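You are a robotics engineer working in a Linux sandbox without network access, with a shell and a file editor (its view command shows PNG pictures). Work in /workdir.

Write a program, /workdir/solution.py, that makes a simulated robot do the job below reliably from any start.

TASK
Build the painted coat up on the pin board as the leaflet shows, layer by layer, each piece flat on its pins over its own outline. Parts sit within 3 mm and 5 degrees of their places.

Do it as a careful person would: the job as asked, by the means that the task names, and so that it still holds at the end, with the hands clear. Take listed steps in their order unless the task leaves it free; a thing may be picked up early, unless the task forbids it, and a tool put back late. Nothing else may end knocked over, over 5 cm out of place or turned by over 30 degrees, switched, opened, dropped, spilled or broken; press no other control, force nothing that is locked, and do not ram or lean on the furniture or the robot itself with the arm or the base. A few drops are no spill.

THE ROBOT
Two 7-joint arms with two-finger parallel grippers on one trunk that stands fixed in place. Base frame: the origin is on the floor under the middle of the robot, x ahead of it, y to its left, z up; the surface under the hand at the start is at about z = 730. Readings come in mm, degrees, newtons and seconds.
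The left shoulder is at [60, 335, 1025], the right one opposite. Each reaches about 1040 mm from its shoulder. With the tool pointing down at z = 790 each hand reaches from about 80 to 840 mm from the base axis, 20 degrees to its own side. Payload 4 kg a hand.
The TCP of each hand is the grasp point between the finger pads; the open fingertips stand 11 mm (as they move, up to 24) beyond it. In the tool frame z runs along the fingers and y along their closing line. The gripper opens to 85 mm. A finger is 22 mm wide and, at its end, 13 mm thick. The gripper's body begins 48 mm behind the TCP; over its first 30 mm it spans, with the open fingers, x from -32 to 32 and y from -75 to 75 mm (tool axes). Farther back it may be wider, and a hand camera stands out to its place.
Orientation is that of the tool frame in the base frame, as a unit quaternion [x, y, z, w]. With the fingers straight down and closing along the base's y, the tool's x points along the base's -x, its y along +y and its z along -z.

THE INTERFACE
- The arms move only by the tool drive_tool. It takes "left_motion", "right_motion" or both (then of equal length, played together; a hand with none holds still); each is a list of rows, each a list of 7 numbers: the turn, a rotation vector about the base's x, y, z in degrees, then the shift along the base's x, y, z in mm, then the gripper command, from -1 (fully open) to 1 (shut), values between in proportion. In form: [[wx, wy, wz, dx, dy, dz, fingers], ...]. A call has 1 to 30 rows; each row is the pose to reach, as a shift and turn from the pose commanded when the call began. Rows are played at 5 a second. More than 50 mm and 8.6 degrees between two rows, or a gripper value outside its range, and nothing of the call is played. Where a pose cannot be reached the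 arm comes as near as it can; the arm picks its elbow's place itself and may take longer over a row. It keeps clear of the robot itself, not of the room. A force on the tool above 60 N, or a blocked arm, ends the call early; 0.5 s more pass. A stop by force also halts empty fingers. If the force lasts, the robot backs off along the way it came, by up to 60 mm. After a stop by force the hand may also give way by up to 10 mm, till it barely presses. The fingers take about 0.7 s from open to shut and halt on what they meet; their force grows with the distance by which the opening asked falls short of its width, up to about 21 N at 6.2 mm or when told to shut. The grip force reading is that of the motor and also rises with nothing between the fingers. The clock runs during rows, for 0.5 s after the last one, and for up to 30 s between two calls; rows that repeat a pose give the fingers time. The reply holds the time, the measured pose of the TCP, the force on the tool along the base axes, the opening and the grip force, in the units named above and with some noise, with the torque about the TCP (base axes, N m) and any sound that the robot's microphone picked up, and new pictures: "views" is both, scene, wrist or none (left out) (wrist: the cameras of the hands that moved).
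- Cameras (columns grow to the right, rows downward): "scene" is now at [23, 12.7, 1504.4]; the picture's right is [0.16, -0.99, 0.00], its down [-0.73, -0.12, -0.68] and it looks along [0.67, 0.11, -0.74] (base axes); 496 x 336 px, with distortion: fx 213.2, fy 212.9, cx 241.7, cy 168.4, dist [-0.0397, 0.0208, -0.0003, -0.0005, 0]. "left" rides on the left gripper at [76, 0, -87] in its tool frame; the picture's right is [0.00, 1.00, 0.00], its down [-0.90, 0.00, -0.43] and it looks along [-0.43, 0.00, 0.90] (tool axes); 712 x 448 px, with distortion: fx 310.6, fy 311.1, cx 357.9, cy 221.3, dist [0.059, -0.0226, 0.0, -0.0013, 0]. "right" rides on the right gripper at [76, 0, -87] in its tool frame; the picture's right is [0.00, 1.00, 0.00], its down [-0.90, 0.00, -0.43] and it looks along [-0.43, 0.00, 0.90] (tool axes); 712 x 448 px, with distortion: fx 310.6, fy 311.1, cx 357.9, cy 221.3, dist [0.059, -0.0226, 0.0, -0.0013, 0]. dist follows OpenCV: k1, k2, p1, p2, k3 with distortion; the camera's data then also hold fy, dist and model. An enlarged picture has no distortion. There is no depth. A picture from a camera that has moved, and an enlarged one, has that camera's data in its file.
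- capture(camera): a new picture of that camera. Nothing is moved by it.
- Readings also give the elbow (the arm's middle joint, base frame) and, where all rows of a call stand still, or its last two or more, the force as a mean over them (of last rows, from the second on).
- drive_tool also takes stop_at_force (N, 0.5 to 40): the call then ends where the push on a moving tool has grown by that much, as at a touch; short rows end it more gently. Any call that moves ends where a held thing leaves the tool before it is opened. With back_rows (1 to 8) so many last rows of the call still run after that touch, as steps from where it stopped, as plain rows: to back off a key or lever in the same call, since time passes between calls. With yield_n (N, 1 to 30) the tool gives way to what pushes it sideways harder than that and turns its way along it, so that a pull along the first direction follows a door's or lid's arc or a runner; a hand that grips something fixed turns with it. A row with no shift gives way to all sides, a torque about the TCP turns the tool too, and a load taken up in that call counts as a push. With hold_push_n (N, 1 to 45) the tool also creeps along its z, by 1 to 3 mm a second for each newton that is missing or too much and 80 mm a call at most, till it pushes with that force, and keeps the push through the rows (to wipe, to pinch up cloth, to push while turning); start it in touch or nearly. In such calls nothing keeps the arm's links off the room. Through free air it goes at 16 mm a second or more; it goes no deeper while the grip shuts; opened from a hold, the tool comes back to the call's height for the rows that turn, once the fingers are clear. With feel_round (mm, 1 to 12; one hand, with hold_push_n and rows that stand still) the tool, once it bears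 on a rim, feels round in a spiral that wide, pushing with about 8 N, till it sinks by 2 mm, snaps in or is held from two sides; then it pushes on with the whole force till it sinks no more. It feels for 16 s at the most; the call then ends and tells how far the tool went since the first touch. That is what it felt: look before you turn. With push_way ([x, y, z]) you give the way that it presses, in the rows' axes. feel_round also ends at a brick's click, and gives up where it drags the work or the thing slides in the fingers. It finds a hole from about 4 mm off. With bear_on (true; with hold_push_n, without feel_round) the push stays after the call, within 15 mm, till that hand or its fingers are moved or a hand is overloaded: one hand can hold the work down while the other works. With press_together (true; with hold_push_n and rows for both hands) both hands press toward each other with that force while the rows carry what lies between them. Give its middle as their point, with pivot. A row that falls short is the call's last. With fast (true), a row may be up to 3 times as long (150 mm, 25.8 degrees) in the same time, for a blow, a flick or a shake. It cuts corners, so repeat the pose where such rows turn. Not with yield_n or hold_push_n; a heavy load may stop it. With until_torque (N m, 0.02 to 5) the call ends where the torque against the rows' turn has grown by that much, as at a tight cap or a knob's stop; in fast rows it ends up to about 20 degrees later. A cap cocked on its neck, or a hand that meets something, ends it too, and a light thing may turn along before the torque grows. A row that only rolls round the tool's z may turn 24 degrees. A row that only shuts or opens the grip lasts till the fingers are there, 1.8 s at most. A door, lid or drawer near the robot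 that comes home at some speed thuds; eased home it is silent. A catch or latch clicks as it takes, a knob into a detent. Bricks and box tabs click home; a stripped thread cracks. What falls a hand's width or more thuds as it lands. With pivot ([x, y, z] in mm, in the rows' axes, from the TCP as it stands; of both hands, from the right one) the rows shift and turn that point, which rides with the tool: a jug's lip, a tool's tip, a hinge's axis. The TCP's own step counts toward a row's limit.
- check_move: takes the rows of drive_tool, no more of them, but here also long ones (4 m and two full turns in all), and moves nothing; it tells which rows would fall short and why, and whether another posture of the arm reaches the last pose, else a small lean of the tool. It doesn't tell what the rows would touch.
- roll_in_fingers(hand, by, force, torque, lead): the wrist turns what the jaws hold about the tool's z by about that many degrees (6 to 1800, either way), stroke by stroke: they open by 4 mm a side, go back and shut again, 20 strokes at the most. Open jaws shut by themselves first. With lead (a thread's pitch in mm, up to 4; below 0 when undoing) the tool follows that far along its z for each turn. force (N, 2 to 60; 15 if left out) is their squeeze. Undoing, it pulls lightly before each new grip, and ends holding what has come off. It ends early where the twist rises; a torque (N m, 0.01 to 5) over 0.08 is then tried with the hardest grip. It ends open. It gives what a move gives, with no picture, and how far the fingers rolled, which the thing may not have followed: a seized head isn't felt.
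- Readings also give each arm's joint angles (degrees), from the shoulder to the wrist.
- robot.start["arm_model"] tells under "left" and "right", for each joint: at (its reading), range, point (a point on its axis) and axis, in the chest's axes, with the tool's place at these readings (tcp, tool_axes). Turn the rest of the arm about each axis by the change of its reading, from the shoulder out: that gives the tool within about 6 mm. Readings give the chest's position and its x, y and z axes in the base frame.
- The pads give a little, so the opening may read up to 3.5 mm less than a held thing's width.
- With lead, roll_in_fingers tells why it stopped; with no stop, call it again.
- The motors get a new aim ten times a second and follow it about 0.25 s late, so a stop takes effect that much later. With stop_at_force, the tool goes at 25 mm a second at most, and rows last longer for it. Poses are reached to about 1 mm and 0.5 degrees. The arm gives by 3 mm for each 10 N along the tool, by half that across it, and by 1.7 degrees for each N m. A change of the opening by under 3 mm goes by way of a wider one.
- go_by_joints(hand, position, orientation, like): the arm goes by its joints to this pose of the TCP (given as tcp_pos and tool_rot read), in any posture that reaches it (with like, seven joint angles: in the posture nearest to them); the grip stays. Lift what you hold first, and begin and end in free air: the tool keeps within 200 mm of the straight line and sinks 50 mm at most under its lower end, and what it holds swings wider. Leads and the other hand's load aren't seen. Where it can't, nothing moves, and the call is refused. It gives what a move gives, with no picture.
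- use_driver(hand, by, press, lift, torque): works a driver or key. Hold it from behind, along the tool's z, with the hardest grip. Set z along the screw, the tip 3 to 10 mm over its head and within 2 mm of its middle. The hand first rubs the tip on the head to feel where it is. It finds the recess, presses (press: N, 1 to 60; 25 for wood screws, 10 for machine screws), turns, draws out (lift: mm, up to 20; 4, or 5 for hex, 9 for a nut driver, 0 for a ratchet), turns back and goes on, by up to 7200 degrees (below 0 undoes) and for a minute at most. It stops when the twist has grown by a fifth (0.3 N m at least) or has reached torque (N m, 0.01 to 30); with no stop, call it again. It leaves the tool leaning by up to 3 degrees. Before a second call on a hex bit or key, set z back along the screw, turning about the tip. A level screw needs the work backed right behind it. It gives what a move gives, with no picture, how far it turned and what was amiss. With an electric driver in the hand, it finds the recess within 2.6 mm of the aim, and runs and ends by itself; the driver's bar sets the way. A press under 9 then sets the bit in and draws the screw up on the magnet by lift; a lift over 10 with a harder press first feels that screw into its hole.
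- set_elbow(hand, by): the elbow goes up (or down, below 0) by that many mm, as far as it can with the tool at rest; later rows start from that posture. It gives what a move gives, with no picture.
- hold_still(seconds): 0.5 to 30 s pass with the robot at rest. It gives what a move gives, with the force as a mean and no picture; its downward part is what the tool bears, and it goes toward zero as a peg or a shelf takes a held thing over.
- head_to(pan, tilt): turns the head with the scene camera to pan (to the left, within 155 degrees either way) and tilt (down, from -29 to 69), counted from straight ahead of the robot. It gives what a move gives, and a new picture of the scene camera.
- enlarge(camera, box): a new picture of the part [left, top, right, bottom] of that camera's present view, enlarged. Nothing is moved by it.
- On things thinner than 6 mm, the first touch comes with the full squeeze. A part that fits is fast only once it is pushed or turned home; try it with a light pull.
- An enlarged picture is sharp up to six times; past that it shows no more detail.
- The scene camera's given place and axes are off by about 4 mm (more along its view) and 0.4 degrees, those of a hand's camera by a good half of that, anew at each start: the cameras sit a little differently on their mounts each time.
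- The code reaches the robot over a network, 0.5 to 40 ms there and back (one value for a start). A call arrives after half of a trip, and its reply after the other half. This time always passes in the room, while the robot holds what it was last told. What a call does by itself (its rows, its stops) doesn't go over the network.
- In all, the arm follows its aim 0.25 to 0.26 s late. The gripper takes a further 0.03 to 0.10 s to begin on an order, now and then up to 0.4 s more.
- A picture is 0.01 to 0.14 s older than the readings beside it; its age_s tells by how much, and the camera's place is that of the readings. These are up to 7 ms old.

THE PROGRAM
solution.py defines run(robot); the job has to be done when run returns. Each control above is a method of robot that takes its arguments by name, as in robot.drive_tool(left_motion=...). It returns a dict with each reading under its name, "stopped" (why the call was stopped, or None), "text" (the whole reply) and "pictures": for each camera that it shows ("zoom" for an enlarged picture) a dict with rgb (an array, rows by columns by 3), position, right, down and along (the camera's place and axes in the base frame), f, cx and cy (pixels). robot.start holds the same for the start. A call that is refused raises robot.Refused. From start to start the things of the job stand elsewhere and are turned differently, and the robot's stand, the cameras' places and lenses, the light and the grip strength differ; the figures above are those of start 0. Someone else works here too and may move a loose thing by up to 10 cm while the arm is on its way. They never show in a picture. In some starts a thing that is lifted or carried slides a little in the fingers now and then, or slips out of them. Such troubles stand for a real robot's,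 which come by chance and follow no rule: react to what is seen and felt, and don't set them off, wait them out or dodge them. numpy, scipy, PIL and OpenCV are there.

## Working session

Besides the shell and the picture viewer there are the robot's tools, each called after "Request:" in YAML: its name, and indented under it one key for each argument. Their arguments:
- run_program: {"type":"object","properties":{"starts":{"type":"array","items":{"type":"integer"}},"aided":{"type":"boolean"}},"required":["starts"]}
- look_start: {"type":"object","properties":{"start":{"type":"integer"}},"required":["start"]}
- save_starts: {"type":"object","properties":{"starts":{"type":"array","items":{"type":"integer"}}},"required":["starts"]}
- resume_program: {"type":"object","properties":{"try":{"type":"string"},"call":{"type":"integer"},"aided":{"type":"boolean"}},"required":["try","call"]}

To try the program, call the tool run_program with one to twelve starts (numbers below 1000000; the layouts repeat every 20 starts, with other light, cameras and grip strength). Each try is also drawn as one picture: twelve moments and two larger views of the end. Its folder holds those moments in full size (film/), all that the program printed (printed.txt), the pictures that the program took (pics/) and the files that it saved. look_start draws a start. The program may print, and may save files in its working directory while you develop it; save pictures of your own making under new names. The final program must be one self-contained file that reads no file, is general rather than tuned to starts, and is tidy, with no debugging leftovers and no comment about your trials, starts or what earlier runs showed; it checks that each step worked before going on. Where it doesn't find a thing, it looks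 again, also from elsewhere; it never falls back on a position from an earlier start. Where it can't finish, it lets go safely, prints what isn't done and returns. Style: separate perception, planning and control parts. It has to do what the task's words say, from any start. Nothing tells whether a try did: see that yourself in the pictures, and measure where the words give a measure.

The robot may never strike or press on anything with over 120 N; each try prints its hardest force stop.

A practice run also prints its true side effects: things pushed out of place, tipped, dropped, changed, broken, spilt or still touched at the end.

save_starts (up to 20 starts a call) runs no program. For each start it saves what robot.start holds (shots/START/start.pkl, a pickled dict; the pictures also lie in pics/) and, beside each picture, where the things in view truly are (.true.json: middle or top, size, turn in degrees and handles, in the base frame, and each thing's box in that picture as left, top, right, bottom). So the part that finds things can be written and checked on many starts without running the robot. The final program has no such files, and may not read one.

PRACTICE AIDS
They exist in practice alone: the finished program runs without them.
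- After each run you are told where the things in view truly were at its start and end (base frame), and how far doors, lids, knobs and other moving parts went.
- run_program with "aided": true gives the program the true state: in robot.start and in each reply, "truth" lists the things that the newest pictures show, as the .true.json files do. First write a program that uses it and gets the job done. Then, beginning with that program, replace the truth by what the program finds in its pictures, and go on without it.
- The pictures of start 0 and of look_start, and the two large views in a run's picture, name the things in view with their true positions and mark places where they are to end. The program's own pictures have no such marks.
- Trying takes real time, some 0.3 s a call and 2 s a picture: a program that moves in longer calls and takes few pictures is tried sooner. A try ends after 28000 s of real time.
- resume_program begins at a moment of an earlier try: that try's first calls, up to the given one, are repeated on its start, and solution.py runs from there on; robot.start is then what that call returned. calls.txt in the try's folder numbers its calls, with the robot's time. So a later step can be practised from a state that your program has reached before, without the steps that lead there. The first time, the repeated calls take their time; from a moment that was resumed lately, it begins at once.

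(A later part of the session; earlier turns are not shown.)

```bash
cd /workdir && sed -n 1,400p src/4_do.py
```

```text
# ----------------------------------------------------------------------------
# Control
# ----------------------------------------------------------------------------

ATTEMPTS, SEARCHES = 14, 4  # at most, for one piece
FULL_OPENING = 85.0
PARK_JOINTS = [-36.0, 16.0, 0.0, 101.0, 0.0, 63.0, 0.0]
SEARCH_SPOTS = [(0, 0), (-180, 0), (180, 0), (0, 150), (-220, 130), (220, 130), (-360, 0), (360, 0)]
SEATED = 2.5  # how high a piece in its place may look to stand
LIGHT_PUSH, FIRM_PUSH = 2.5, 5.0  # newtons; more turns a piece in the fingers


class Trouble(Exception):
    """A step did not work."""


class Lost(Trouble):
    """A piece is nowhere to be seen."""


def zoom(robot, camera, finder, points):
    """An enlarged picture of what lies around some points; finder is the camera's whole view."""
    pixels, size = finder.pixels(points), np.array(finder.hidden.shape[::-1])
    low = np.clip(pixels.min(axis=0) - 6, 0, size - 40).astype(int)
    high = np.clip(pixels.max(axis=0) + 6, low + 40, size).astype(int)
    return robot.enlarge(camera=camera, box=[*low.tolist(), *high.tolist()])["pictures"]["zoom"]


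def around(face, pose, margin):
    """The corners of a piece's surroundings."""
    low, high = face.polygon.min(axis=0) - margin, face.polygon.max(axis=0) + margin
    return apply(pose, box(*zip(low, high), (0.0, -face.thickness)))


def likely_poses(scene, view, charts, faces):
    """Faces and poses of the patches on the table that look like one of these, the best first."""
    offers = [(match, face) for face in faces for chart in charts
              for match in chart.find(face.polygon, face.paint) if match.score > 0.2]
    leads = []
    for (_, pose), face in sorted(offers, key=lambda offer: -offer[0].score):
        if (scene.on_table(scene.resting(face, pose, pose[:3, 3] - view.pose[:3, 3]))
                and all(norm((pose - other)[:3, 3]) > 12.0 for _, other in leads)):
            leads.append((face, pose))
    return leads


class Load:
    """A piece in a hand; the anchor is its pose there as touch has told it."""

    def __init__(self, face, width, pose):
        self.face, self.width = face, width
        self.pose = self.anchor = pose


class Arm:
    """An arm with its gripper and its camera."""

    def __init__(self, robot, side):
        self.robot, self.side = robot, side
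        self.sign = 1.0 if side == "left" else -1.0
        self.offset = np.zeros(3)  # from the arm's readings to the common frame
        self.read(robot.start)
        self.aim, self.asked, self.load = self.tool, FULL_OPENING, None
        self.parked = self.fell_short = False
        picture = robot.start["pictures"][side]
        self.finder = View(picture, camera_pose(picture))
        self.camera_offset = (self.tool @ CAMERA_MOUNT)[:3, 3] - picture["position"]
        self.camera_error, self.tint = np.eye(4), np.zeros(3)

    def read(self, reply):
        self.tool = shift(*(self.offset + reply[self.side + "_tcp_pos"]))
        self.tool[:3, :3] = Rotation.from_quat(reply[self.side + "_tool_rot"]).as_matrix()
        self.opening = reply[self.side + "_gripper_width"]
        self.joints = reply[self.side + "_joint angles"]

    def stance(self):
        """The present stance, its twist counted as the last joint is wound."""
        now = stance(self.side, self.tool)
        now[3] += 360.0 * round((180.0 - self.sign * self.joints[6] - now[3]) / 360.0)
        return now

    def is_tangled(self):
        """Whether the wrist has flipped over, or the arm has run into a joint's limit."""
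        return self.fell_short or abs(self.joints[4]) > 135.0

    def holds(self):
        return self.load is not None and self.opening > self.asked + 2.5

    def cargo(self):
        """The corners of what the hand holds, in the tool frame."""
        return [apply(self.load.pose, self.load.face.corners)] if self.load else []

    def play(self, tools, **options):
        """Plays up to 30 poses; tells whether it got through them."""
        fingers = float(np.clip(1.0 - 2.0 * self.asked / FULL_OPENING, -1.0, 1.0))
        rows = [[*np.roll(difference(tool, self.aim), 3).tolist(), fingers] for tool in tools]
        reply = self.robot.drive_tool(**{self.side + "_motion": rows}, **options)
        self.read(reply)
        self.aim, self.parked = self.tool if reply["stopped"] else tools[-1], False
        if reply["stopped"]: note('stopped', reply["stopped"][:90], reply[self.side + "_ft_force"], self.tool[:3, 3])  #DEV
        if self.load and not self.holds():
            raise Trouble("it slipped out of the fingers")
        return not reply["stopped"]

    def drive(self, tools, guard=None):
        """Passes through some poses; tells whether it got through them without a touch.

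        The arm moves in small jerks, so half of what it misses by is put down to chance.
        """
        options = {"stop_at_force": guard} if guard else {}
        if not all(self.play(tools[k:k + 30], **options) for k in range(0, len(tools), 30)):
            return False
        if gap(self.tool, self.aim) > 12.0:
            self.aim, self.fell_short = self.tool, True
            return False
        self.aim = nudged(self.aim, 0.5 * difference(self.tool, self.aim))
        return True

    def glide(self, goal, step=15.0, guard=None):
        """Goes straight to a pose."""
        way = difference(goal, self.aim)
        count = int(max(norm(way[:3]) / step, norm(way[3:]) / 4.0)) + 1
        return self.drive([nudged(self.aim, way * (k + 1) / count) for k in range(count)], guard)

    def settle(self, goal, lever=30.0):
        """Tries a few times to stand right over a pose, also with what reaches out so far."""
        for _ in range(5):
            way = difference(goal, self.tool)
            if norm(way[:2]) + lever * np.radians(abs(way[5])) < 0.65 and gap(goal, self.tool) < 2.0:
                break
            self.glide(goal)
        note('   settle', difference(goal, self.tool), _)  #DEV

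    def press(self, tools, force):
        """Bears down with a force while it passes over some poses."""
        self.play([at(tool, (*tool[:2, 3], self.aim[2, 3])) for tool in tools],
                  hold_push_n=force, push_way=[0.0, 0.0, -1.0])
        self.aim = at(self.aim, (*self.aim[:2, 3], self.tool[2, 3] - 1.0))

    def sink(self, force):
        """Goes down until it bears on something."""
        for _ in range(8):
            height = self.tool[2, 3]
            self.press([self.aim] * 8, force)
            note('      sink', self.tool[:3, 3])  #DEV
            if self.tool[2, 3] > height - 1.5:
                break

    def travel(self, scene, goal):
        self.aim = self.tool
        if not self.drive(plan_route(scene, self.side, self.stance(), goal, self.cargo())):
            raise Trouble(f"the {self.side} arm did not get where it was sent")

    def hover(self, scene, goal):
        self.travel(scene, lifted(scene, goal, self.cargo()))

    def rise(self, scene):
        """Goes straight up to the height for travel, slowly at first."""
        top = lifted(scene, self.tool, self.cargo())
        way = top[2, 3] - self.tool[2, 3]
        self.drive([at(top, top[:3, 3] - (0.0, 0.0, way * (1.0 - share ** 2)))
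                    for share in np.linspace(0.0, 1.0, int(way / 7.0) + 2)[1:]])

    def park(self, scene):
        goal = tool_in(self.side, (390.0, 35.0 * self.sign, 980.0, 180.0, 0.0, 0.0))
        if self.is_tangled():
            self.untangle(goal)
        if not self.parked:
            self.travel(scene, goal)
        self.parked = True

    def untangle(self, goal):
        """Goes up, and from there by the joints to a pose in the usual posture."""
        self.glide(at(self.tool, (*self.tool[:2, 3], goal[2, 3])))
        self.fell_short = False
        with suppress(self.robot.Refused):
            self.read(self.robot.go_by_joints(
                hand=self.side, position=goal[:3, 3].tolist(), like=PARK_JOINTS,
                orientation=Rotation.from_matrix(goal[:3, :3]).as_quat().tolist()))
        note('untangled', self.joints, self.tool[:3, 3])  #DEV

    def grip(self, opening):
        self.asked = float(np.clip(opening, 0.0, FULL_OPENING))
        self.play([self.aim] * 3)

    def release(self, play):
        opening, self.load = self.load.width + 2 * play, None
        self.grip(opening)

    def look(self, around=None):
        """A view from the hand: the whole one, or enlarged around some points."""
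        if around is None:
            picture = self.robot.capture(camera=self.side)["pictures"][self.side]
        else:
            self.finder.pose = self.tool @ CAMERA_MOUNT @ self.camera_error
            picture = zoom(self.robot, self.side, self.finder, around)
        pose = shift(*(self.offset + self.camera_offset)) @ camera_pose(picture) @ self.camera_error
        view = View(picture, pose, self.tint)
        view.hide_hand(self.tool, self.opening)
        view.rgb = picture["rgb"]  #DEV
        return view


class Lookout:
    """Moves the cameras and keeps the scene up to date."""

    def __init__(self, robot):
        self.robot, self.scene = robot, Scene()
        self.arms = {side: Arm(robot, side) for side in SHOULDERS}
        self.head_error = np.eye(4)  # from the head camera's frame to the common one
        self.pans = cycle((0.0, 12.0, -12.0))
        self.board_lost = True
        self.brushwork = {}

    def use(self, side):
        """Makes way for an arm."""
        for arm in self.arms.values():
            if arm.side != side or arm.is_tangled():
                arm.park(self.scene)
        return self.arms.get(side)

    def visit(self, target, twist=None, side=None, sight=None):
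        """Brings a hand's camera over a point, and gives that arm."""
        scene = self.scene
        arm = self.use(side or handier_side(target, scene.board[:3, 3]))
        tool = plan_look(scene, arm.side, target, twist or arm.stance()[3], sight)
        if tool is None:
            raise Trouble("there is no place to look from")
        arm.travel(scene, tool)
        return arm

    def hide_fixtures(self, view):
        scene = self.scene
        view.hide(apply(scene.board, np.r_[raised(BOARD), raised(BOARD, -BOARD_SIZE[2])]))
        view.hide(apply(scene.leaflet, raised(LEAFLET)))
        for piece in scene.built:
            view.hide_piece(piece, scene.place(piece))

    def survey(self):
        """Finds board, mat, leaflet and loose pieces with the head camera."""
        scene = self.scene
        self.use(None)
        picture = self.robot.head_to(pan=next(self.pans), tilt=55.0)["pictures"]["scene"]
        whole = View(picture, self.head_error @ camera_pose(picture))
        board = scene.board
        if self.board_lost:
            middle = apply(self.head_error, (520.0, 0.0, BOARD_HEIGHT))
            board = find_board([whole], middle, (800.0, 1200.0)).pose
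        pictures = [zoom(self.robot, "scene", whole,
                         raised(rectangle(500.0, 350.0)) + board[:3, 3] + (10.0, side, -8.0))
                    for side in (0.0, -345.0, 345.0)]
        tint = mat_tint([View(pictures[0], self.head_error @ camera_pose(pictures[0]))], board)
        tiles = [View(tile, self.head_error @ camera_pose(tile), tint) for tile in pictures]
        if self.board_lost:
            fit = fit_outline(tiles[:1], BOARD_OUTLINE, board, (8, 5, 3), FLAT)
            note('board by head', fit.quality, fit.pose[:3, 3], heading(fit.pose))  #DEV
            if fit.quality < 0.45:
                raise Trouble("the board was not found")
            scene.board, self.board_lost = fit.pose, False
        if scene.mat is None:
            scene.mat = find_mat(tiles, scene.board)
            scene.leaflet = find_leaflet(whole, scene.mat)
        for tile in tiles:
            self.hide_fixtures(tile)
        chart = Chart(tiles, scene.mat @ shift(z=THICKNESS), (1100.0, 560.0), 1.5)
        found = spot_pieces(chart, scene.wanting(), 0.25)
        scene.loose = {piece: match.pose for piece, match in found.items()}
        note('survey', {p.name: round(m.score, 2) for p, m in found.items()})  #DEV

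    def calibrate(self, side):
        """Finds how a hand's camera sits, and gives the board's pose as that arm sees it."""
        scene, arm = self.scene, self.use(side)
        middle, views = scene.board[:3, 3], []
        inward = np.r_[SHOULDERS[side][:2] - middle[:2], 0.0]
        for twist, lean, nearer in ((60, 0, 80.0), (140, 22, 0.0), (220, 22, 0.0), (300, 0, 80.0)):
            target = middle + nearer * inward / norm(inward)
            arm.travel(scene, viewpoint(side, target, 245.0, twist, lean))
            views.append(arm.look(apply(scene.board, raised(BOARD * 1.25))))
        given = views[0].pose
        fit = fit_outline(views, BOARD_OUTLINE, scene.board, (20, 12, 8, 5, 3, 2, 1.2, 1, 1),
                          (15.0, 15.0, 5.0, 0.5, 0.5, 3.0), camera_slack=(3, 3, 4, 0.4, 0.4, 0.4))
        if fit.quality < 0.5:
            raise Trouble("the board was not found")
        arm.camera_error = arm.camera_error @ inv(given) @ views[0].pose
        arm.tint = arm.tint + mat_tint(views, fit.pose)
        note('calibrated', side, fit.quality, difference(arm.camera_error, np.eye(4)), difference(fit.pose, shift() @ turn(z=-90)))  #DEV
        return levelled(fit.pose)

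    def prepare(self):
        """Brings the head camera and both hands into one frame, that of the right arm."""
        scene = self.scene
        self.board_lost, scene.mat, scene.leaflet = True, None, None
        self.survey()
        left, right = self.calibrate("left"), self.calibrate("right")
        self.arms["left"].offset = right[:3, 3] - left[:3, 3]
        self.arms["left"].tool[:3, 3] += self.arms["left"].offset
        self.head_error = shift(*(right[:3, 3] - scene.board[:3, 3]))
        scene.board, scene.mat = right, self.head_error @ scene.mat
        scene.leaflet = self.head_error @ scene.leaflet
        scene.loose = {piece: self.head_error @ pose for piece, pose in scene.loose.items()}
        return True

    def sight_board(self, arm):
        """Renews the board's pose as a hand sees it past the pieces."""
        scene = self.scene
        view = arm.look(apply(scene.board, raised(BOARD * 1.15)))
        for piece, pose in scene.poses().items():
            view.hide_piece(piece, pose)
        if arm.load:
            view.hide_piece(arm.load.face, arm.tool @ arm.load.pose)
        for spans, slack in (((3, 2, 1.2, 1), UNMOVED), ((14, 10, 7, 5, 3, 2, 1.2, 1), STEADY)):
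            fit = fit_outline([view], BOARD_OUTLINE, scene.board, spans, slack)
            show('board', view, None, fit, difference(fit.pose, scene.board))  #DEV
            if fit.quality > SURE:
                scene.board = at(levelled(fit.pose), (*fit.pose[:2, 3], scene.board[2, 3]))
                return
        self.board_lost = True
        raise Trouble("the board was not where it had been seen")

    def look_over(self, arm, face, pose):
        """Renews the places of what lies around a piece; gives faces and poses that it may have."""
        scene, view, piece = self.scene, arm.look(), face.piece
        self.hide_fixtures(view)
        plane = at(scene.mat, (*pose[:2, 3], scene.mat[2, 3] + THICKNESS))
        chart = Chart([view], plane, (440.0, 440.0), 1.5)
        found = spot_pieces(chart, scene.wanting(), 0.3)
        leads = [(face, pose)]
        if face.on_edge:
            leads = [(other, match.pose) for other in piece.faces[1:]
                     for match in chart.find(other.polygon, other.paint)
                     if match.score > 0.2 and norm((match.pose - pose)[:2, 3]) < 30.0]
        if piece in found:
            leads.insert(0 if found[piece].score > SURE else 1, (piece, found[piece].pose))
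        scene.loose.update({other: match.pose for other, match in found.items()
                            if match.score > SURE and scene.uppermost(other) in (other, None)})
        note('look_over', {p.name: round(m.score, 2) for p, m in found.items()})  #DEV
        for other in scene.loose.items():
            view.hide_piece(*other)
        scene.mat = fit_outline([view], MAT_OUTLINE, scene.mat, (10, 6, 3),
                                (4.0, 4.0, 0.01, 0.01, 0.01, 0.5)).pose
        return leads

    def gauge(self, view, face, guess):
        """The pose of a loose piece that fits a close view best."""
        def resting(pose):
            return self.scene.resting(face, pose, pose[:3, 3] - view.pose[:3, 3])

        if face.on_edge:
            fit = measure_stand(view, face, resting(guess))
            return fit._replace(pose=resting(fit.pose))
        fit = measure_face(view, face, guess)
        if fit.quality < CLEAR and face in self.brushwork:
            fit = measure_brushwork(view, face, self.brushwork[face], guess)
        return steadied(view, face, fit, resting(fit.pose))

    def measure(self, arm, face, guess):
        """Renews a loose piece's pose from a close view; tells whether that worked."""
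        view = arm.look(around(face, guess, 14.0))
        fit = self.gauge(view, face, guess)
        show('measure', view, face, fit)  #DEV
        if not (is_genuine(view, face, fit) and self.scene.admits(face, fit.pose)):
            return False
        self.scene.forget(face.piece)
        self.scene.loose[face] = fit.pose
        if face is face.piece and fit.quality > 0.7:
            self.memorise(view, face, fit.pose)
        return True

    def memorise(self, view, piece, pose):
        """Notes a piece's brushwork, if a view shows more of it than any before, and enough."""
        marks = Chart([view], pose, (2 * piece.radius + 10.0,) * 2, MARK_CELL).marks(piece.polygon)
        note('   marks', len(marks.spots))  #DEV
        if len(marks.spots) > (len(self.brushwork[piece].spots) if piece in self.brushwork else 120):
            self.brushwork[piece] = marks

    def find_paint(self, face, side):
        """Looks at both sides of a piece on edge, and turns its pose to suit its paint."""
        pose, scores = self.scene.loose[face], []
        for way in (1.0, -1.0):
            arm = self.visit(pose[:3, 3], None, side, pose[:3, :3] @ (0.0, -0.5 * way, -0.866))
            view = arm.look(around(face, pose, 10.0))
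            scores.append(paintedness(view, face, pose, way))
            show('side', view, face, Fit(pose, 1, 1), way, scores)  #DEV
        if min(scores) > 0.1:
            del self.scene.loose[face]
            raise Trouble("it was taken for something else")
        if scores[1] > scores[0]:
            self.scene.loose[face] = pose @ turn(z=180.0)

    def confirm(self, face, pose, twist):
        """Measures a piece and its neighbours where it is thought to be; gives the arm or None."""
        scene = self.scene
        arm = self.visit(pose[:3, 3], twist, sight=DOWN[:3, 2] if face.on_edge else None)
        if not any(self.measure(arm, *lead) for lead in self.look_over(arm, face, pose)):
            scene.forget(face.piece)
            return None
        for other in neighbours(scene, scene.uppermost(face.piece)):
            if not other.on_edge:
```

```bash
cd /workdir && sed -n 400,790p src/4_do.py; cat dev/tail.py; cat dev/mk.sh
```

```text
            if not other.on_edge:
                self.measure(arm, other, scene.loose[other])
        return arm

    def scan(self, piece, spot, twist):
        """Looks around a point for a piece that may lie any way up, on top of anything.

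        Gives the faces and poses that are worth a closer look.
        """
        scene = self.scene
        arm = self.visit(spot, twist)
        view = arm.look()
        view.hide(apply(scene.leaflet, raised(LEAFLET)))
        low, offers = at(scene.mat, (*spot[:2], scene.mat[2, 3] + THICKNESS)), []
        if piece in self.brushwork:
            match = recognise(view, self.brushwork[piece], low, (520.0, 440.0))
            note('scan by brushwork', spot, match.score, match.pose[:3, 3], tilt(match.pose))  #DEV
            if match.score:
                offers.append((piece, match.pose))
        for other, pose in scene.poses().items():
            if other.paint == piece.paint:
                view.hide_piece(other, pose)
        charts = [Chart([view], low, (560.0, 440.0), 1.5),
                  Chart([view], scene.board @ shift(z=33.0), (260.0, 320.0), 1.5)]
        for face in piece.faces[:2]:
            offers += likely_poses(scene, view, charts, [face])[:3]
        fits = []
        for face, guess in offers:
            close = arm.look(around(face, guess, 30.0))
            fits.append((face, self.gauge(close, face, guess)))
            show('lead', close, *fits[-1])  #DEV
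        self.hide_fixtures(view)
        for other in scene.loose.items():
            view.hide_piece(*other)
        stands = likely_poses(scene, view, [Chart([view], low, (560.0, 440.0), 1.5)], piece.faces[2:])
        note('scan', spot, [pose[:3, 3].round() for _, pose in stands])  #DEV
        return [(face, fit.pose) for face, fit in sorted(fits, key=lambda lead: -lead[1].quality)
                if fit.quality > SURE and scene.admits(face, fit.pose)][:2] + stands[:2]

    def leads(self, piece, twist):
        """The faces and poses that a piece may have; it looks ever farther for them."""
        scene = self.scene
        for face, pose in scene.leads(piece):
            yield face, pose
            yield from self.scan(piece, pose[:3, 3], twist)
        self.survey()
        yield from scene.leads(piece)
        for spot in apply(scene.mat, raised(SEARCH_SPOTS)):
            yield from self.scan(piece, spot, twist)

    def locate(self, piece, twist):
        """Finds and measures a piece; gives the arm that saw it."""
        for face, pose in self.leads(piece, twist):
            if arm := self.confirm(face, pose, twist):
                return arm
        raise Lost("it was not found")

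    def in_hand(self, arm):
        """Measures anew how a piece lies in the hand."""
        load = arm.load
        guess = arm.tool @ load.pose
        view = arm.look(around(load.face, guess, 10.0))
        free = measure_held(view, load.face, guess, arm.tool)
        if free.quality < SURE and load.face in self.brushwork:
            free = max(free, measure_brushwork(view, load.face, self.brushwork[load.face], guess),
                       key=lambda fit: fit.quality)
        fit = steadied(view, load.face, free, arm.tool @ load.anchor)
        show('in_hand', view, load.face, fit, difference(fit.pose, guess), arm.opening, 'SLID' * (fit is free))  #DEV
        if fit.quality < 0.4:
            raise Trouble("it was not seen in the hand")
        load.pose = inv(arm.tool) @ fit.pose
        if fit is free:
            load.anchor = load.pose

    def on_pins(self, arm):
        """Measures anew how a piece lies in the hand, given that it is on its pins."""
        load, piece = arm.load, arm.load.face
        place = self.scene.place(piece)
        view = arm.look(around(piece, arm.tool @ load.pose, 10.0))
        fit = measure_pinned([view], piece, place)
        show('on_pins', view, piece, fit, difference(fit.pose, place))  #DEV
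        if fit.quality > 0.5:
            load.pose = load.anchor = inv(arm.tool) @ fit.pose

    def inspect(self, arm, piece):
        """Measures how a piece sits on its pins, from more sides if it doesn't look to be home."""
        scene, views = self.scene, []
        for twist in (None, 90.0, 270.0, 180.0):
            self.visit(scene.board[:3, 3], twist, arm.side)
            self.sight_board(arm)
            views.append(arm.look(around(piece, scene.place(piece), 12.0)))
            views[-1].pose = inv(scene.board) @ views[-1].pose
            fit = max((measure_pinned(some, piece, piece.place) for some in (views, views[-1:])),
                      key=lambda fit: fit.quality > 0.5)
            show('placed', views[-1], piece, fit, difference(fit.pose, piece.place), distance(piece, fit.pose, piece.place))  #DEV
            home = standing_height(piece, inv(piece.place) @ fit.pose) < SEATED
            if fit.quality > 0.5 and (home or len(views) > 2):
                scene.loose[piece] = scene.board @ fit.pose
                return
        scene.forget(piece)
        raise Trouble("it was not seen on its pins")

    def review(self):
        """Looks the whole coat over; gives the pieces that aren't seen in their places."""
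        scene = self.scene
        doubtful = list(scene.built)
        for twist in (180.0, 90.0, 270.0):
            arm = self.visit(scene.board[:3, 3], twist)
            self.sight_board(arm)
            view = arm.look(apply(scene.board @ shift(z=20.0), raised(BOARD)))
            for piece in sorted(scene.built, key=PIECES.index, reverse=True):
                fit = fit_outline([view], seated_outline(piece), scene.place(piece),
                                  (2.0, 1.4, 1.4), UNMOVED)
                show('review', view, piece, fit)  #DEV
                if piece in doubtful and (fit.quality > 0.4 or fit.seen < 0.2):
                    doubtful.remove(piece)
                view.hide_piece(piece, scene.place(piece))
            if not doubtful:
                break
        return doubtful


class Builder:
    """Brings the pieces to their places."""

    def __init__(self, robot):
        self.lookout = Lookout(robot)
        self.scene, self.arms = self.lookout.scene, self.lookout.arms
        self.tried = defaultdict(list)
        self.twists = defaultdict(lambda: cycle((180.0, 90.0, 270.0)))

    def pick(self, face, grasp):
        """Takes a loose piece, and gives the arm that holds it."""
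        scene, arm = self.scene, self.lookout.use(grasp.side)
        note('grasp', grasp.side, grasp.width, grasp.play, grasp.cost, stance(grasp.side, scene.loose[face] @ grasp.tool), stance(grasp.side, scene.place(face.piece) @ grasp.tool))  #DEV
        arm.asked = grasp.width + 2 * grasp.play
        expected = scene.loose[face]
        self.tried[face].append(grasp.tool)
        arm.hover(scene, shift(z=20.0) @ expected @ grasp.tool)
        if not face.on_edge and (not self.lookout.measure(arm, face, expected)
                                 or distance(face, scene.loose[face], expected) > 6.0):
            raise Trouble("it was not where it had been seen")
        goal = scene.loose[face] @ grasp.tool
        above = shift(z=face.thickness + 5.0) @ goal
        if not arm.glide(above, 4.0, guard=5.0):
            raise Trouble("the hand met something above it")
        arm.settle(above)
        if not arm.glide(goal, 1.5, guard=4.0) and gap(goal, arm.tool) > 3.0:
            raise Trouble("a finger met something beside it")
        note('   at grasp', difference(goal, arm.tool), arm.opening)  #DEV
        arm.grip(grasp.width - 10.0)
        note('   gripped', grasp.width, arm.opening)  #DEV
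        arm.load = Load(face, grasp.width, inv(arm.tool) @ scene.loose[face])
        try:
            if not arm.holds() or arm.opening > grasp.width + 2.5:
                raise Trouble("the fingers missed it")
            if face is face.piece:
                self.lookout.in_hand(arm)
        except Trouble:
            arm.release(grasp.play + 1.0)
            raise
        del scene.loose[face]
        arm.rise(scene)
        return arm

    def lay_down(self, arm):
        """Puts what a hand holds on a free part of the mat, painted side up."""
        scene, piece = self.scene, arm.load.face.piece
        plan = plan_rest(scene, arm.side, arm.load)
        if plan is None:
            raise Trouble("there is no room to lay it down")
        spot, goal, away = plan
        note('lay_down', spot[:3, 3], stance(arm.side, goal), 'slant', np.degrees(np.arccos(np.clip(((goal @ arm.load.pose)[:3, :3] @ arm.load.face.paintward)[2], -1, 1))), 'drop', apply(goal @ arm.load.pose, arm.load.face.corners)[:, 2].min() - spot[2, 3])  #DEV
        arm.hover(scene, goal)
        arm.glide(shift(z=0.5) @ goal, 4.0, guard=4.0)
        scene.loose[piece] = spot @ shift(z=THICKNESS)
        arm.release(WIDE_PLAY)
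        arm.glide(away, 6.0)
        arm.rise(scene)

    def offset(self, arm):
        """A held piece's pose, counted from its place."""
        return inv(self.scene.place(arm.load.face)) @ arm.tool @ arm.load.pose

    def over(self, arm, height=0.0, move=np.eye(4)):
        """The tool pose that holds a piece over its place."""
        return self.scene.place(arm.load.face) @ move @ shift(z=height) @ inv(arm.load.pose)

    def sight(self, arm):
        self.lookout.in_hand(arm)
        self.lookout.sight_board(arm)

    def probe(self, arm, entry):
        """Moves a piece about on the tips of its pins; tells whether it sank past them."""
        piece = arm.load.face
        for moves in plan_probes(piece, entry):
            arm.press([self.over(arm, move=move) for move in moves], LIGHT_PUSH)
            note('      probe', difference(self.offset(arm), np.eye(4)))  #DEV
            if next_entry(piece, self.offset(arm)) < entry:
                arm.press([arm.tool], LIGHT_PUSH)
                arm.sink(LIGHT_PUSH)
                return True
        return False

    def thread(self, arm):
        """Brings a held piece onto all of its pins."""
        load, piece = arm.load, arm.load.face
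        entry = piece.entries.max()
        arm.hover(self.scene, self.over(arm))
        self.sight(arm)
        arm.glide(lifted(self.scene, self.over(arm), arm.cargo()))
        if not arm.glide(self.over(arm, entry + 3.0), 3.0, guard=5.0):
            raise Trouble("it met something above its pins")
        for _ in range(4):
            self.sight(arm)
            arm.settle(self.over(arm, entry + 2.5), piece.radius)
            note('   ready', entry, hole_error(piece, self.offset(arm)))  #DEV
            arm.sink(LIGHT_PUSH)
            while entry := next_entry(piece, self.offset(arm)):
                note('   STALL', piece.name, _, entry, hole_heights(piece, self.offset(arm)).max())  #DEV
                if not self.probe(arm, entry):
                    break
            else:
                return
            error = hole_heights(piece, self.offset(arm)).max() - (entry - 0.4)
            if abs(error) < 2.5:
                load.anchor = inv(arm.tool) @ shift(z=-error) @ arm.tool @ load.pose
            arm.glide(self.over(arm, entry + 2.5), 1.0)
        raise Trouble("it would not go on its pins")

    def seat(self, arm):
        """Eases a threaded piece down to the layer below, and lets go."""
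        piece = arm.load.face
        for _ in range(2):
            note('   DOWN', piece.name, _, difference(self.offset(arm), np.eye(4)))  #DEV
            if hole_heights(piece, self.offset(arm)).max() < 1.5:
                break
            self.lookout.on_pins(arm)
            arm.press([self.over(arm, move=shift(*0.6 * spot)) for spot in CIRCLE], FIRM_PUSH)
            arm.sink(FIRM_PUSH)
        arm.release(RELEASE_PLAY)
        self.scene.loose[piece] = self.scene.place(piece)
        arm.rise(self.scene)

    def press_home(self, piece):
        """Pushes a piece down its pins with shut fingers; tells whether it felt to be home."""
        scene = self.scene
        for lift in (1.0, PIN_TIP + 0.8):  # beside the pins if there is room, else on their tips
            poses = [pose @ shift(z=lift) for pose in (scene.loose[piece], scene.place(piece))]
            if push := plan_push(scene, piece, poses, piece.holes.mean(axis=0)):
                break
        else:
            raise Trouble("there is no room to press it down")
        arm = self.bear_on(push)
        height = arm.tool[2, 3] - push.tools[-1][2, 3]
        note('   pressed', height + 1)  #DEV
        arm.rise(scene)
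        return height < 0.5

    def drag(self, face, push):
        """Slides a piece along under shut fingers."""
        note('drag', push.side, difference(push.tools[-1], push.tools[0]))  #DEV
        arm = self.bear_on(push)
        arm.press(push.tools[1:], FIRM_PUSH)
        self.scene.loose[face] = push.tools[-1] @ inv(push.tools[0]) @ self.scene.loose[face]
        arm.rise(self.scene)

    def bear_on(self, push):
        arm = self.lookout.use(push.side)
        arm.asked = 0.0
        arm.hover(self.scene, push.tools[0])
        arm.glide(shift(z=5.0) @ push.tools[0], 4.0, guard=4.0)
        arm.sink(FIRM_PUSH)
        return arm

    def move_aside(self, face):
        """Brings a piece, or else one that is in its way, to where it is easier to take."""
        for other in [face, *neighbours(self.scene, face)]:
            if grasp := plan_grasp(self.scene, other, SHOULDERS, None, self.tried[other]):
                return self.lay_down(self.pick(other, grasp))
            if push := plan_drag(self.scene, other):
                return self.drag(other, push)
        raise Trouble("there is no room to take it")

    def advance(self, piece):
        """Takes a piece a step further; tells whether it is in its place."""
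        scene = self.scene
        arm = self.lookout.locate(piece, next(self.twists[piece]))
        face = scene.uppermost(piece)
        if face.on_edge:
            self.lookout.find_paint(face, arm.side)
        if face is not piece:
            self.move_aside(face)
            return False
        if not is_threaded(piece, scene.offset(piece)):
            grasp = (plan_grasp(scene, piece, [arm.side], scene.place(piece), self.tried[piece])
                     or plan_grasp(scene, piece, SHOULDERS, scene.place(piece), self.tried[piece]))
            if grasp is None:
                self.move_aside(piece)
                return False
            arm = self.pick(piece, grasp)
            self.thread(arm)
            self.seat(arm)
        return self.finish(arm, piece)

    def finish(self, arm, piece):
        """Checks a piece on its pins and presses it home if need be; tells whether it sits."""
        scene, slack = self.scene, SEATED
        for _ in range(3):
            self.lookout.inspect(arm, piece)
            if not is_threaded(piece, scene.offset(piece)):
                break
            if standing_height(piece, scene.offset(piece)) < slack:
                del scene.loose[piece]
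                scene.built.append(piece)
                return True
            if self.press_home(piece):
                slack = 4.0  # touch tells heights better than a picture does
        return False

    def review(self):
        """Takes the pieces that are out of place off the list of those built."""
        for piece in self.lookout.review():
            self.scene.built.remove(piece)
            self.scene.loose[piece] = self.scene.place(piece)
        return True

    def recover(self):
        """Brings both hands up, empty."""
        scene = self.scene
        for arm in self.arms.values():
            if arm.load and not arm.holds():
                face, pose, arm.load = arm.load.face, arm.tool @ arm.load.pose, None
                scene.loose[face] = scene.resting(face, pose, (0.0, 0.0, -1.0))
            if not arm.parked:
                arm.rise(scene)
        if self.lookout.board_lost and scene.mat is not None:
            self.lookout.survey()
        for arm in self.arms.values():
            if arm.load:
                self.lay_down(arm)

    def withdraw(self):
        self.lookout.use(None)
        return True

    def persist(self, name, step, attempts):
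        """Repeats a step, each time with free hands, until it tells that it is done."""
        searches = 0
        for _ in range(attempts):
            note('=====', name, _)  #DEV
            try:
                self.recover()
                if step():
                    return True
            except Exception as trouble:  # whatever went wrong, the next attempt looks anew
                print(f"{name}: {trouble}")
                note('TROUBLE', name, trouble, '' if isinstance(trouble, Trouble) else traceback.format_exc())  #DEV
                searches += isinstance(trouble, Lost)
            if searches == SEARCHES:
                break
        return False

    def build(self, pieces):
        """Builds pieces in their order, as far as that goes."""
        return all(self.persist(piece.name, partial(self.advance, piece), ATTEMPTS)
                   for piece in pieces)

    def work(self):
        scene = self.scene
        if self.persist("board", self.lookout.prepare, SEARCHES) and self.build(PIECES):
            if not self.persist("last look", self.review, SEARCHES):
                print("The finished coat could not be looked over.")
            self.build([piece for piece in scene.wanting() if not is_covered(piece)])
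        self.persist("hands", self.withdraw, SEARCHES)
        if scene.wanting():
            print("Not done:", ", ".join(piece.name for piece in scene.wanting()))
        else:
            print("The coat is built.")


def run(robot):
    Builder(robot).work()


# ---- development only ----
import pickle, time, traceback
np.set_printoptions(precision=2, suppress=True, linewidth=220)
import sys
REC = []; VIEWS = []
COUNT = [0]
LOG = []
def note(*a):
    if not LOG: LOG.append(open('log.txt', 'w', buffering=1))
    print('[%d]' % len(REC), *[round(float(x), 2) if isinstance(x, (float, np.floating)) else x for x in a], file=LOG[0])
def show(tag, view, piece, fit, *a):
    COUNT[0] += 1
    note('  ', tag, '#%d' % COUNT[0], (piece.piece.name + (['', ' BACK'] + [' EDGE%d' % k for k in range(9)])[piece.piece.faces.index(piece)]) if piece else '', 'q %.2f seen %.2f' % (fit.quality, fit.seen), fit.pose[:3, 3], 'tilt %.1f' % tilt(fit.pose), *a)
    L = sys._getframe(1).f_locals
    VIEWS.append(dict(n=COUNT[0], tag=tag, pic=[list(e['pictures'].values())[0] for _, _, e in REC if e['pictures']][-1], pose=view.pose, tint=np.log(view.rgb[0, 0] + 4.) - view.logs[0, 0], hidden=cv2.imencode('.png', view.hidden)[1], piece=piece and piece.piece.name, face=piece and piece.piece.faces.index(piece), fit=fit.pose, q=fit.quality, guess=L.get('guess', L.get('place'))))
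    im = view.rgb.copy(); im[view.hidden > 0] = im[view.hidden > 0] * 0.6
    for u in view.pixels(apply(fit.pose, np.concatenate([e.points for e in (piece.outline if piece else BOARD_OUTLINE)]))):
        if abs(u).max() < 5000: cv2.circle(im, (int(round(u[0] * 4)), int(round(u[1] * 4))), 4, (0, 0, 255), -1, cv2.LINE_AA, 2)
    cv2.imwrite('v%03d_%s.jpg' % (COUNT[0], tag), im[..., ::-1])
class Rec:
    def __init__(s, r): s.r = r; s.start = r.start; s.Refused = r.Refused
    def __getattr__(s, n):
        def f(**k):
            rep = getattr(s.r, n)(**k); e = dict(rep)
            e['pictures'] = {c: dict(p, rgb=cv2.imencode('.png', p['rgb'], [cv2.IMWRITE_PNG_COMPRESSION, 1])[1]) for c, p in (rep.get('pictures') or {}).items()}
            REC.append((n, k, e))
            for l in rep['text'].split('\n'):
                if 'reach' in l or 'sound' in l.lower() or 'heard' in l.lower(): note('   TEXT', l[:200])
            return rep
        return f
_run = run
def run(robot):
    t0 = time.process_time()
    try: _run(Rec(robot))
    except Exception: print(traceback.format_exc())
    print('calls', len(REC), 'pictures', sum(bool(e['pictures']) for _, _, e in REC), 'cpu', round(time.process_time() - t0), 't', [e['t'] for _, _, e in REC if 't' in e][-1:])
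    pickle.dump(VIEWS, open('views.pkl', 'wb'))
    pickle.dump((dict(robot.start), REC), open('rec.pkl', 'wb'))

DROP = @DROP@
if DROP:
    _thread = Builder.thread; _done = defaultdict(int); ATTEMPTS += 4
    def thread(self, arm):
        piece = arm.load.face
        if _done[piece] < (1 if DROP == 1 else DROP.get(piece.name, 0)):
            _done[piece] += 1; rng = np.random.default_rng(int(abs(arm.tool[0, 3]) * 100))
            tools = plan_route(self.scene, arm.side, arm.stance(), lifted(self.scene, self.over(arm), arm.cargo()), arm.cargo())
            far = rng.uniform(0, 170); k = min(i for i, t in enumerate(tools) if norm(t[:2, 3] - tools[-1][:2, 3]) <= far)
            arm.aim = arm.tool
            if k > 1: arm.drive(tools[:max(k - 4, 1)])
            rest = (tools + tools[-1:] * 8)[max(k - 4, 1):][:12]
            g = lambda w: 1 - 2 * w / 85
            rows = [[*np.roll(difference(t, arm.aim), 3).tolist(), g(arm.load.width + 5) if 2 <= i < 7 else g(arm.asked)] for i, t in enumerate(rest)]
            e = arm.robot.drive_tool(**{arm.side + '_motion': rows}); arm.read(e); arm.aim = arm.tool if e['stopped'] else rest[-1]
            arm.load = None; arm.grip(arm.asked)
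            note('DROPPED', piece.name, far)
            raise Trouble('dropped for a test')
        _thread(self, arm)
    Builder.thread = thread
#!/bin/bash
cd /workdir
if [ "$1" = final ]; then cat src/[0-9]_*.py | grep -v '#DEV$' > solution.py; else cat src/[0-9]_*.py dev/tail.py | sed "s/@DROP@/${1:-0}/" > solution.py; fi
python -c "import ast;ast.parse(open('solution.py').read())" && wc -l solution.py
```

```bash
cd /workdir && cat dev/sh.py dev/lg.sh dev/ld.py dev/rp.py dev/ed.py; ls runs | tail -20; ls runs/024_start28/film; dev/lg.sh 024_start28 'TROUBLE|stopped|untangled|scan|DROP|=====' 200 | tail -60
```

```text
import sys,glob,cv2,numpy as np
run=glob.glob('/workdir/runs/%s*'%sys.argv[1])[0]; cols=int(sys.argv[2]); W=int(sys.argv[3]); ims=[]
for n in sys.argv[4:]:
    if n[0]=='@': run=glob.glob('/workdir/runs/%s*'%n[1:])[0]; continue
    f=glob.glob(run+'/v%03d_*'%int(n))[0] if n.isdigit() else glob.glob(run+'/'+n)[0]; im=cv2.imread(f); s=min(W/im.shape[1],W*.8/im.shape[0]); im=cv2.resize(im,None,fx=s,fy=s,interpolation=cv2.INTER_AREA)
    c=np.zeros((int(W*.8)+1,W+1,3),np.uint8); c[:im.shape[0],:im.shape[1]]=im; cv2.putText(c,n,(4,18),0,.6,(0,255,255),2); ims.append(c)
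while len(ims)%cols: ims.append(ims[0]*0)
cv2.imwrite('/workdir/dev/a.png',np.vstack([np.hstack(ims[i:i+cols]) for i in range(0,len(ims),cols)]))
#!/bin/bash
# summary of logs
for d in /workdir/runs/$1*; do echo "## $(basename $d)"; grep -E "${2:-TROUBLE|STALL|SLID|stopped|TEXT}" $d/log.txt | cut -c1-${3:-170}; done
import os; os.environ["OPENBLAS_NUM_THREADS"]="1"
import sys,glob,pickle,time,os
for f in sorted(glob.glob('/workdir/src/[0-9]_*.py')): exec(compile(open(f).read(),f,'exec'))
note=lambda *a:None; show=note
np.set_printoptions(precision=2,suppress=True,linewidth=220)
from vis import sheet,load,STARTS
TN=dict(zip(['left olive sleeve','right olive sleeve','olive underlayer','chestnut bodice','violet collar','chestnut checked skirt panel','brown checked skirt panel','cream belt','cream belt ties'],PIECES))
def tpose(t):
    p=TN[t['name']]; c=(p.polygon.min(0)+p.polygon.max(0))/2
    return shift(*t['centre'])@turn(z=t['yaw'])@shift(-c[0],-c[1],4.5)
def toolpose(e):
    M=shift(*e['p']); M[:3,:3]=Rotation.from_quat(e['q']).as_matrix(); return M
MOUNT0=frame((0,1,0),(-0.902,0,-0.4317),(-0.4317,0,0.902),(75.6,0,-87))
def draw(view,rgb,items):
    im=rgb.copy()
    for o,pose,col in items:
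        for u in view.pixels(apply(pose,np.concatenate([e.points for e in o]))):
            if abs(u).max()<5000: cv2.circle(im,(int(round(u[0]*4)),int(round(u[1]*4))),4,col,-1,cv2.LINE_AA,2)
    return im

NAMED={p.name:p for p in PIECES}
def mkview(v):
    rgb=cv2.imdecode(v['pic']['rgb'],1); w=View(dict(v['pic'],rgb=rgb),v['pose'],v['tint']); w.hidden=cv2.imdecode(v['hidden'],0); w.rgb=rgb; return w
def views(prefix,tags=None,names=None):
    for f in sorted(glob.glob('/workdir/runs/%s*/views.pkl'%prefix)):
        for v in pickle.load(open(f,'rb')):
            if (tags is None or v['tag'] in tags) and (names is None or v['piece'] in names): v['run']=f.split('/')[-2]; yield v
# usage: rp.py RUN cols width call1 call2 ... : raw pictures of recorded calls -> dev/a.png
import sys,glob,pickle,cv2,numpy as np
run=glob.glob('/workdir/runs/%s*'%sys.argv[1])[0]; cols=int(sys.argv[2]); W=int(sys.argv[3]); ims=[]
R=pickle.load(open(run+'/rec.pkl','rb'))[1]
for n in sys.argv[4:]:
    if n[0]=='@': run=glob.glob('/workdir/runs/%s*'%n[1:])[0]; R=pickle.load(open(run+'/rec.pkl','rb'))[1]; continue
    im=cv2.imdecode(list(R[int(n)-1][2]['pictures'].values())[0]['rgb'],1)[...,::-1]; s=min(W/im.shape[1],W*.66/im.shape[0]); im=cv2.resize(im,None,fx=s,fy=s,interpolation=cv2.INTER_AREA)
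    c=np.zeros((int(W*.66)+1,W+1,3),np.uint8); c[:im.shape[0],:im.shape[1]]=im; cv2.putText(c,n,(4,18),0,.6,(0,255,255),2); ims.append(c)
while len(ims)%cols: ims.append(ims[0]*0)
cv2.imwrite('/workdir/dev/a.png',np.vstack([np.hstack(ims[i:i+cols]) for i in range(0,len(ims),cols)]))
H,S,P,D='/workdir/src/1_head.py','/workdir/src/2_see.py','/workdir/src/3_plan.py','/workdir/src/4_do.py'
def sub(f,a,b,n=1):
    s=open(f).read(); assert s.count(a)>=1,(f,a); assert n==0 or s.count(a)==1,('many',a); open(f,'w').write(s.replace(a,b))
def swap(f,start,end,new):
    """replaces from the text start up to (not including) the text end"""
    s=open(f).read(); assert s.count(start)==1,(start,s.count(start)); i=s.index(start); j=s.index(end,i+len(start)) if end else len(s); open(f,'w').write(s[:i]+new+s[j:])
020_start23
020_start26
020_start37
021_start21
021_start23
021_start26
021_start37
022_start37
023_start20
023_start22
023_start23
023_start24
023_start25
023_start37
024_start27
024_start28
024_start29
024_start31
024_start32
024_start37
00_0s.png
01_66s.png
02_165s.png
03_262s.png
04_397s.png
05_732s.png
06_869s.png
07_1083s.png
08_1272s.png
09_1517s.png
10_1857s.png
11_1962s.png
[614] TROUBLE belt it was not found 
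[614] ===== belt 6
[624] scan [ 439.49 -120.27  737.38] [array([418.,   1., 746.])]
[629] scan [439.71  59.73 737.36] []
[634] scan [ 439.27 -300.27  737.4 ] []
[640] scan [ 589.49 -120.45  737.37] [array([415.,  -4., 746.])]
[651] scan [569.76  99.57 737.35] [array([408., -16., 746.]), array([673., 325., 746.]), array([656., 325., 746.])]
[656] TROUBLE belt the left arm did not get where it was sent 
[656] ===== belt 7
[659] untangled [-34.3, 15.2, 1.9, 101.5, -0.5, 63.1, 1.4] [379.02 558.38 979.97]
[666] scan [ 440.56 -119.31  737.38] []
[671] scan [440.77  60.69 737.36] [array([411., -15., 746.])]
[679] scan [ 440.35 -299.31  737.4 ] []
[687] scan [ 590.56 -119.49  737.37] []
[694] scan [570.82 100.53 737.35] [array([679., -59., 746.])]
[702] scan [ 570.3  -339.47  737.4 ] []
[709] scan [440.98 240.69 737.34] [array([656., 327., 746.]), array([644., 325., 746.])]
[710] TROUBLE belt the left arm did not get where it was sent 
[710] ===== belt 8
[712] stopped stopped in row 4 (left hand): the force on the tool passed its limit at 67 N (the readings [-0.8, -0.7, -1.5] [633.62 395.98 908.37]
[713] untangled [-33.9, 15.4, 2.6, 101.2, -0.8, 63.5, 1.6] [379.12 558.88 980.17]
[721] scan [ 437.69 -120.54  737.38] []
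[726] scan [438.13  59.46 737.35] [array([432., -22., 746.])]
[731] scan [ 437.26 -300.53  737.41] []
[733] scan [ 587.69 -120.9   737.37] []
[738] scan [568.22  99.15 737.34] []
[741] scan [ 567.16 -340.85  737.41] []
[746] scan [438.56 239.46 737.32] []
[749] scan [ 436.82 -480.53  737.44] []
[749] TROUBLE belt it was not found 
[749] ===== belt 9
[759] scan [ 439.45 -119.74  737.38] [array([418.,   1., 746.])]
[764] scan [439.57  60.26 737.35] []
[769] scan [ 439.34 -299.74  737.4 ] []
[775] scan [ 589.45 -119.84  737.37] [array([406.,   1., 746.]), array([416.,  -5., 746.])]
[786] scan [569.59 100.17 737.34] [array([409., -16., 746.]), array([671., 324., 746.]), array([683., 320., 746.]), array([654., 326., 746.])]
[791] TROUBLE belt the left arm did not get where it was sent 
[791] ===== belt 10
[794] untangled [-34.3, 15.3, 1.8, 101.2, -0.5, 63.5, 1.4] [379.22 558.68 980.27]
[801] scan [ 440.72 -118.92  737.38] []
[806] scan [440.98  61.08 737.35] [array([411., -14., 746.])]
[814] scan [ 440.46 -298.92  737.4 ] []
[819] scan [ 590.72 -119.14  737.37] []
[826] scan [571.04 100.89 737.34] [array([682., -53., 746.])]
[834] scan [ 570.4  -339.11  737.4 ] []
[841] scan [441.24 241.08 737.33] [array([656., 326., 746.]), array([397., 314., 746.]), array([644., 324., 746.])]
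[845] TROUBLE belt the left arm did not get where it was sent 
[845] ===== belt 11
[847] stopped stopped in row 5 (left hand): the force on the tool passed its limit at 62 N (the readings [0.8, -4.5, -2.3] [631.02 399.98 914.57]
[848] untangled [-34.8, 15.1, 1.1, 101.5, -0.3, 63.0, 0.9] [379.52 558.28 980.37]
[856] scan [ 439.74 -121.73  737.38] []
[861] scan [439.57  58.27 737.35] [array([430., -17., 746.])]
[866] scan [ 439.91 -301.73  737.41] []
[868] scan [ 589.74 -121.59  737.37] []
[876] scan [569.53  98.39 737.33] []
[879] scan [ 569.94 -341.61  737.41] []
[884] scan [439.4  238.27 737.31] []
[887] scan [ 440.08 -481.73  737.44] []
[887] TROUBLE belt it was not found 
[887] ===== hands 0
```

```bash
cd /workdir && python dev/sh.py 024_start28 3 600 'film/00*' 'film/08*' 'film/09*' 'film/10*' 'film/11*' @024_start29 'film/10*'; ls runs/024_start28 | grep -v '^v' ; sed -n 1,5p runs/024_start28/calls.txt | cut -c1-200; grep -n -E '^(65[4-9]|71[0-3])' runs/024_start28/calls.txt | cut -c1-260
```

```text
calls.txt
film
film.png
log.txt
pics
printed.txt
rec.pkl
solution.py
1 0.8 s drive_tool
2 1.6 s drive_tool
3 8.1 s drive_tool
4 11.5 s drive_tool
5 18.0 s drive_tool
654:654 1362.2 s capture
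655:655 1367.9 s drive_tool
656:656 1371.6 s drive_tool
657:657 1372.3 s drive_tool
658:658 1373.8 s drive_tool
659:659 1376.0 s go_by_joints
710:710 1508.0 s drive_tool
711:711 1508.8 s drive_tool
712:712 1510.0 s drive_tool
713:713 1514.9 s go_by_joints
```

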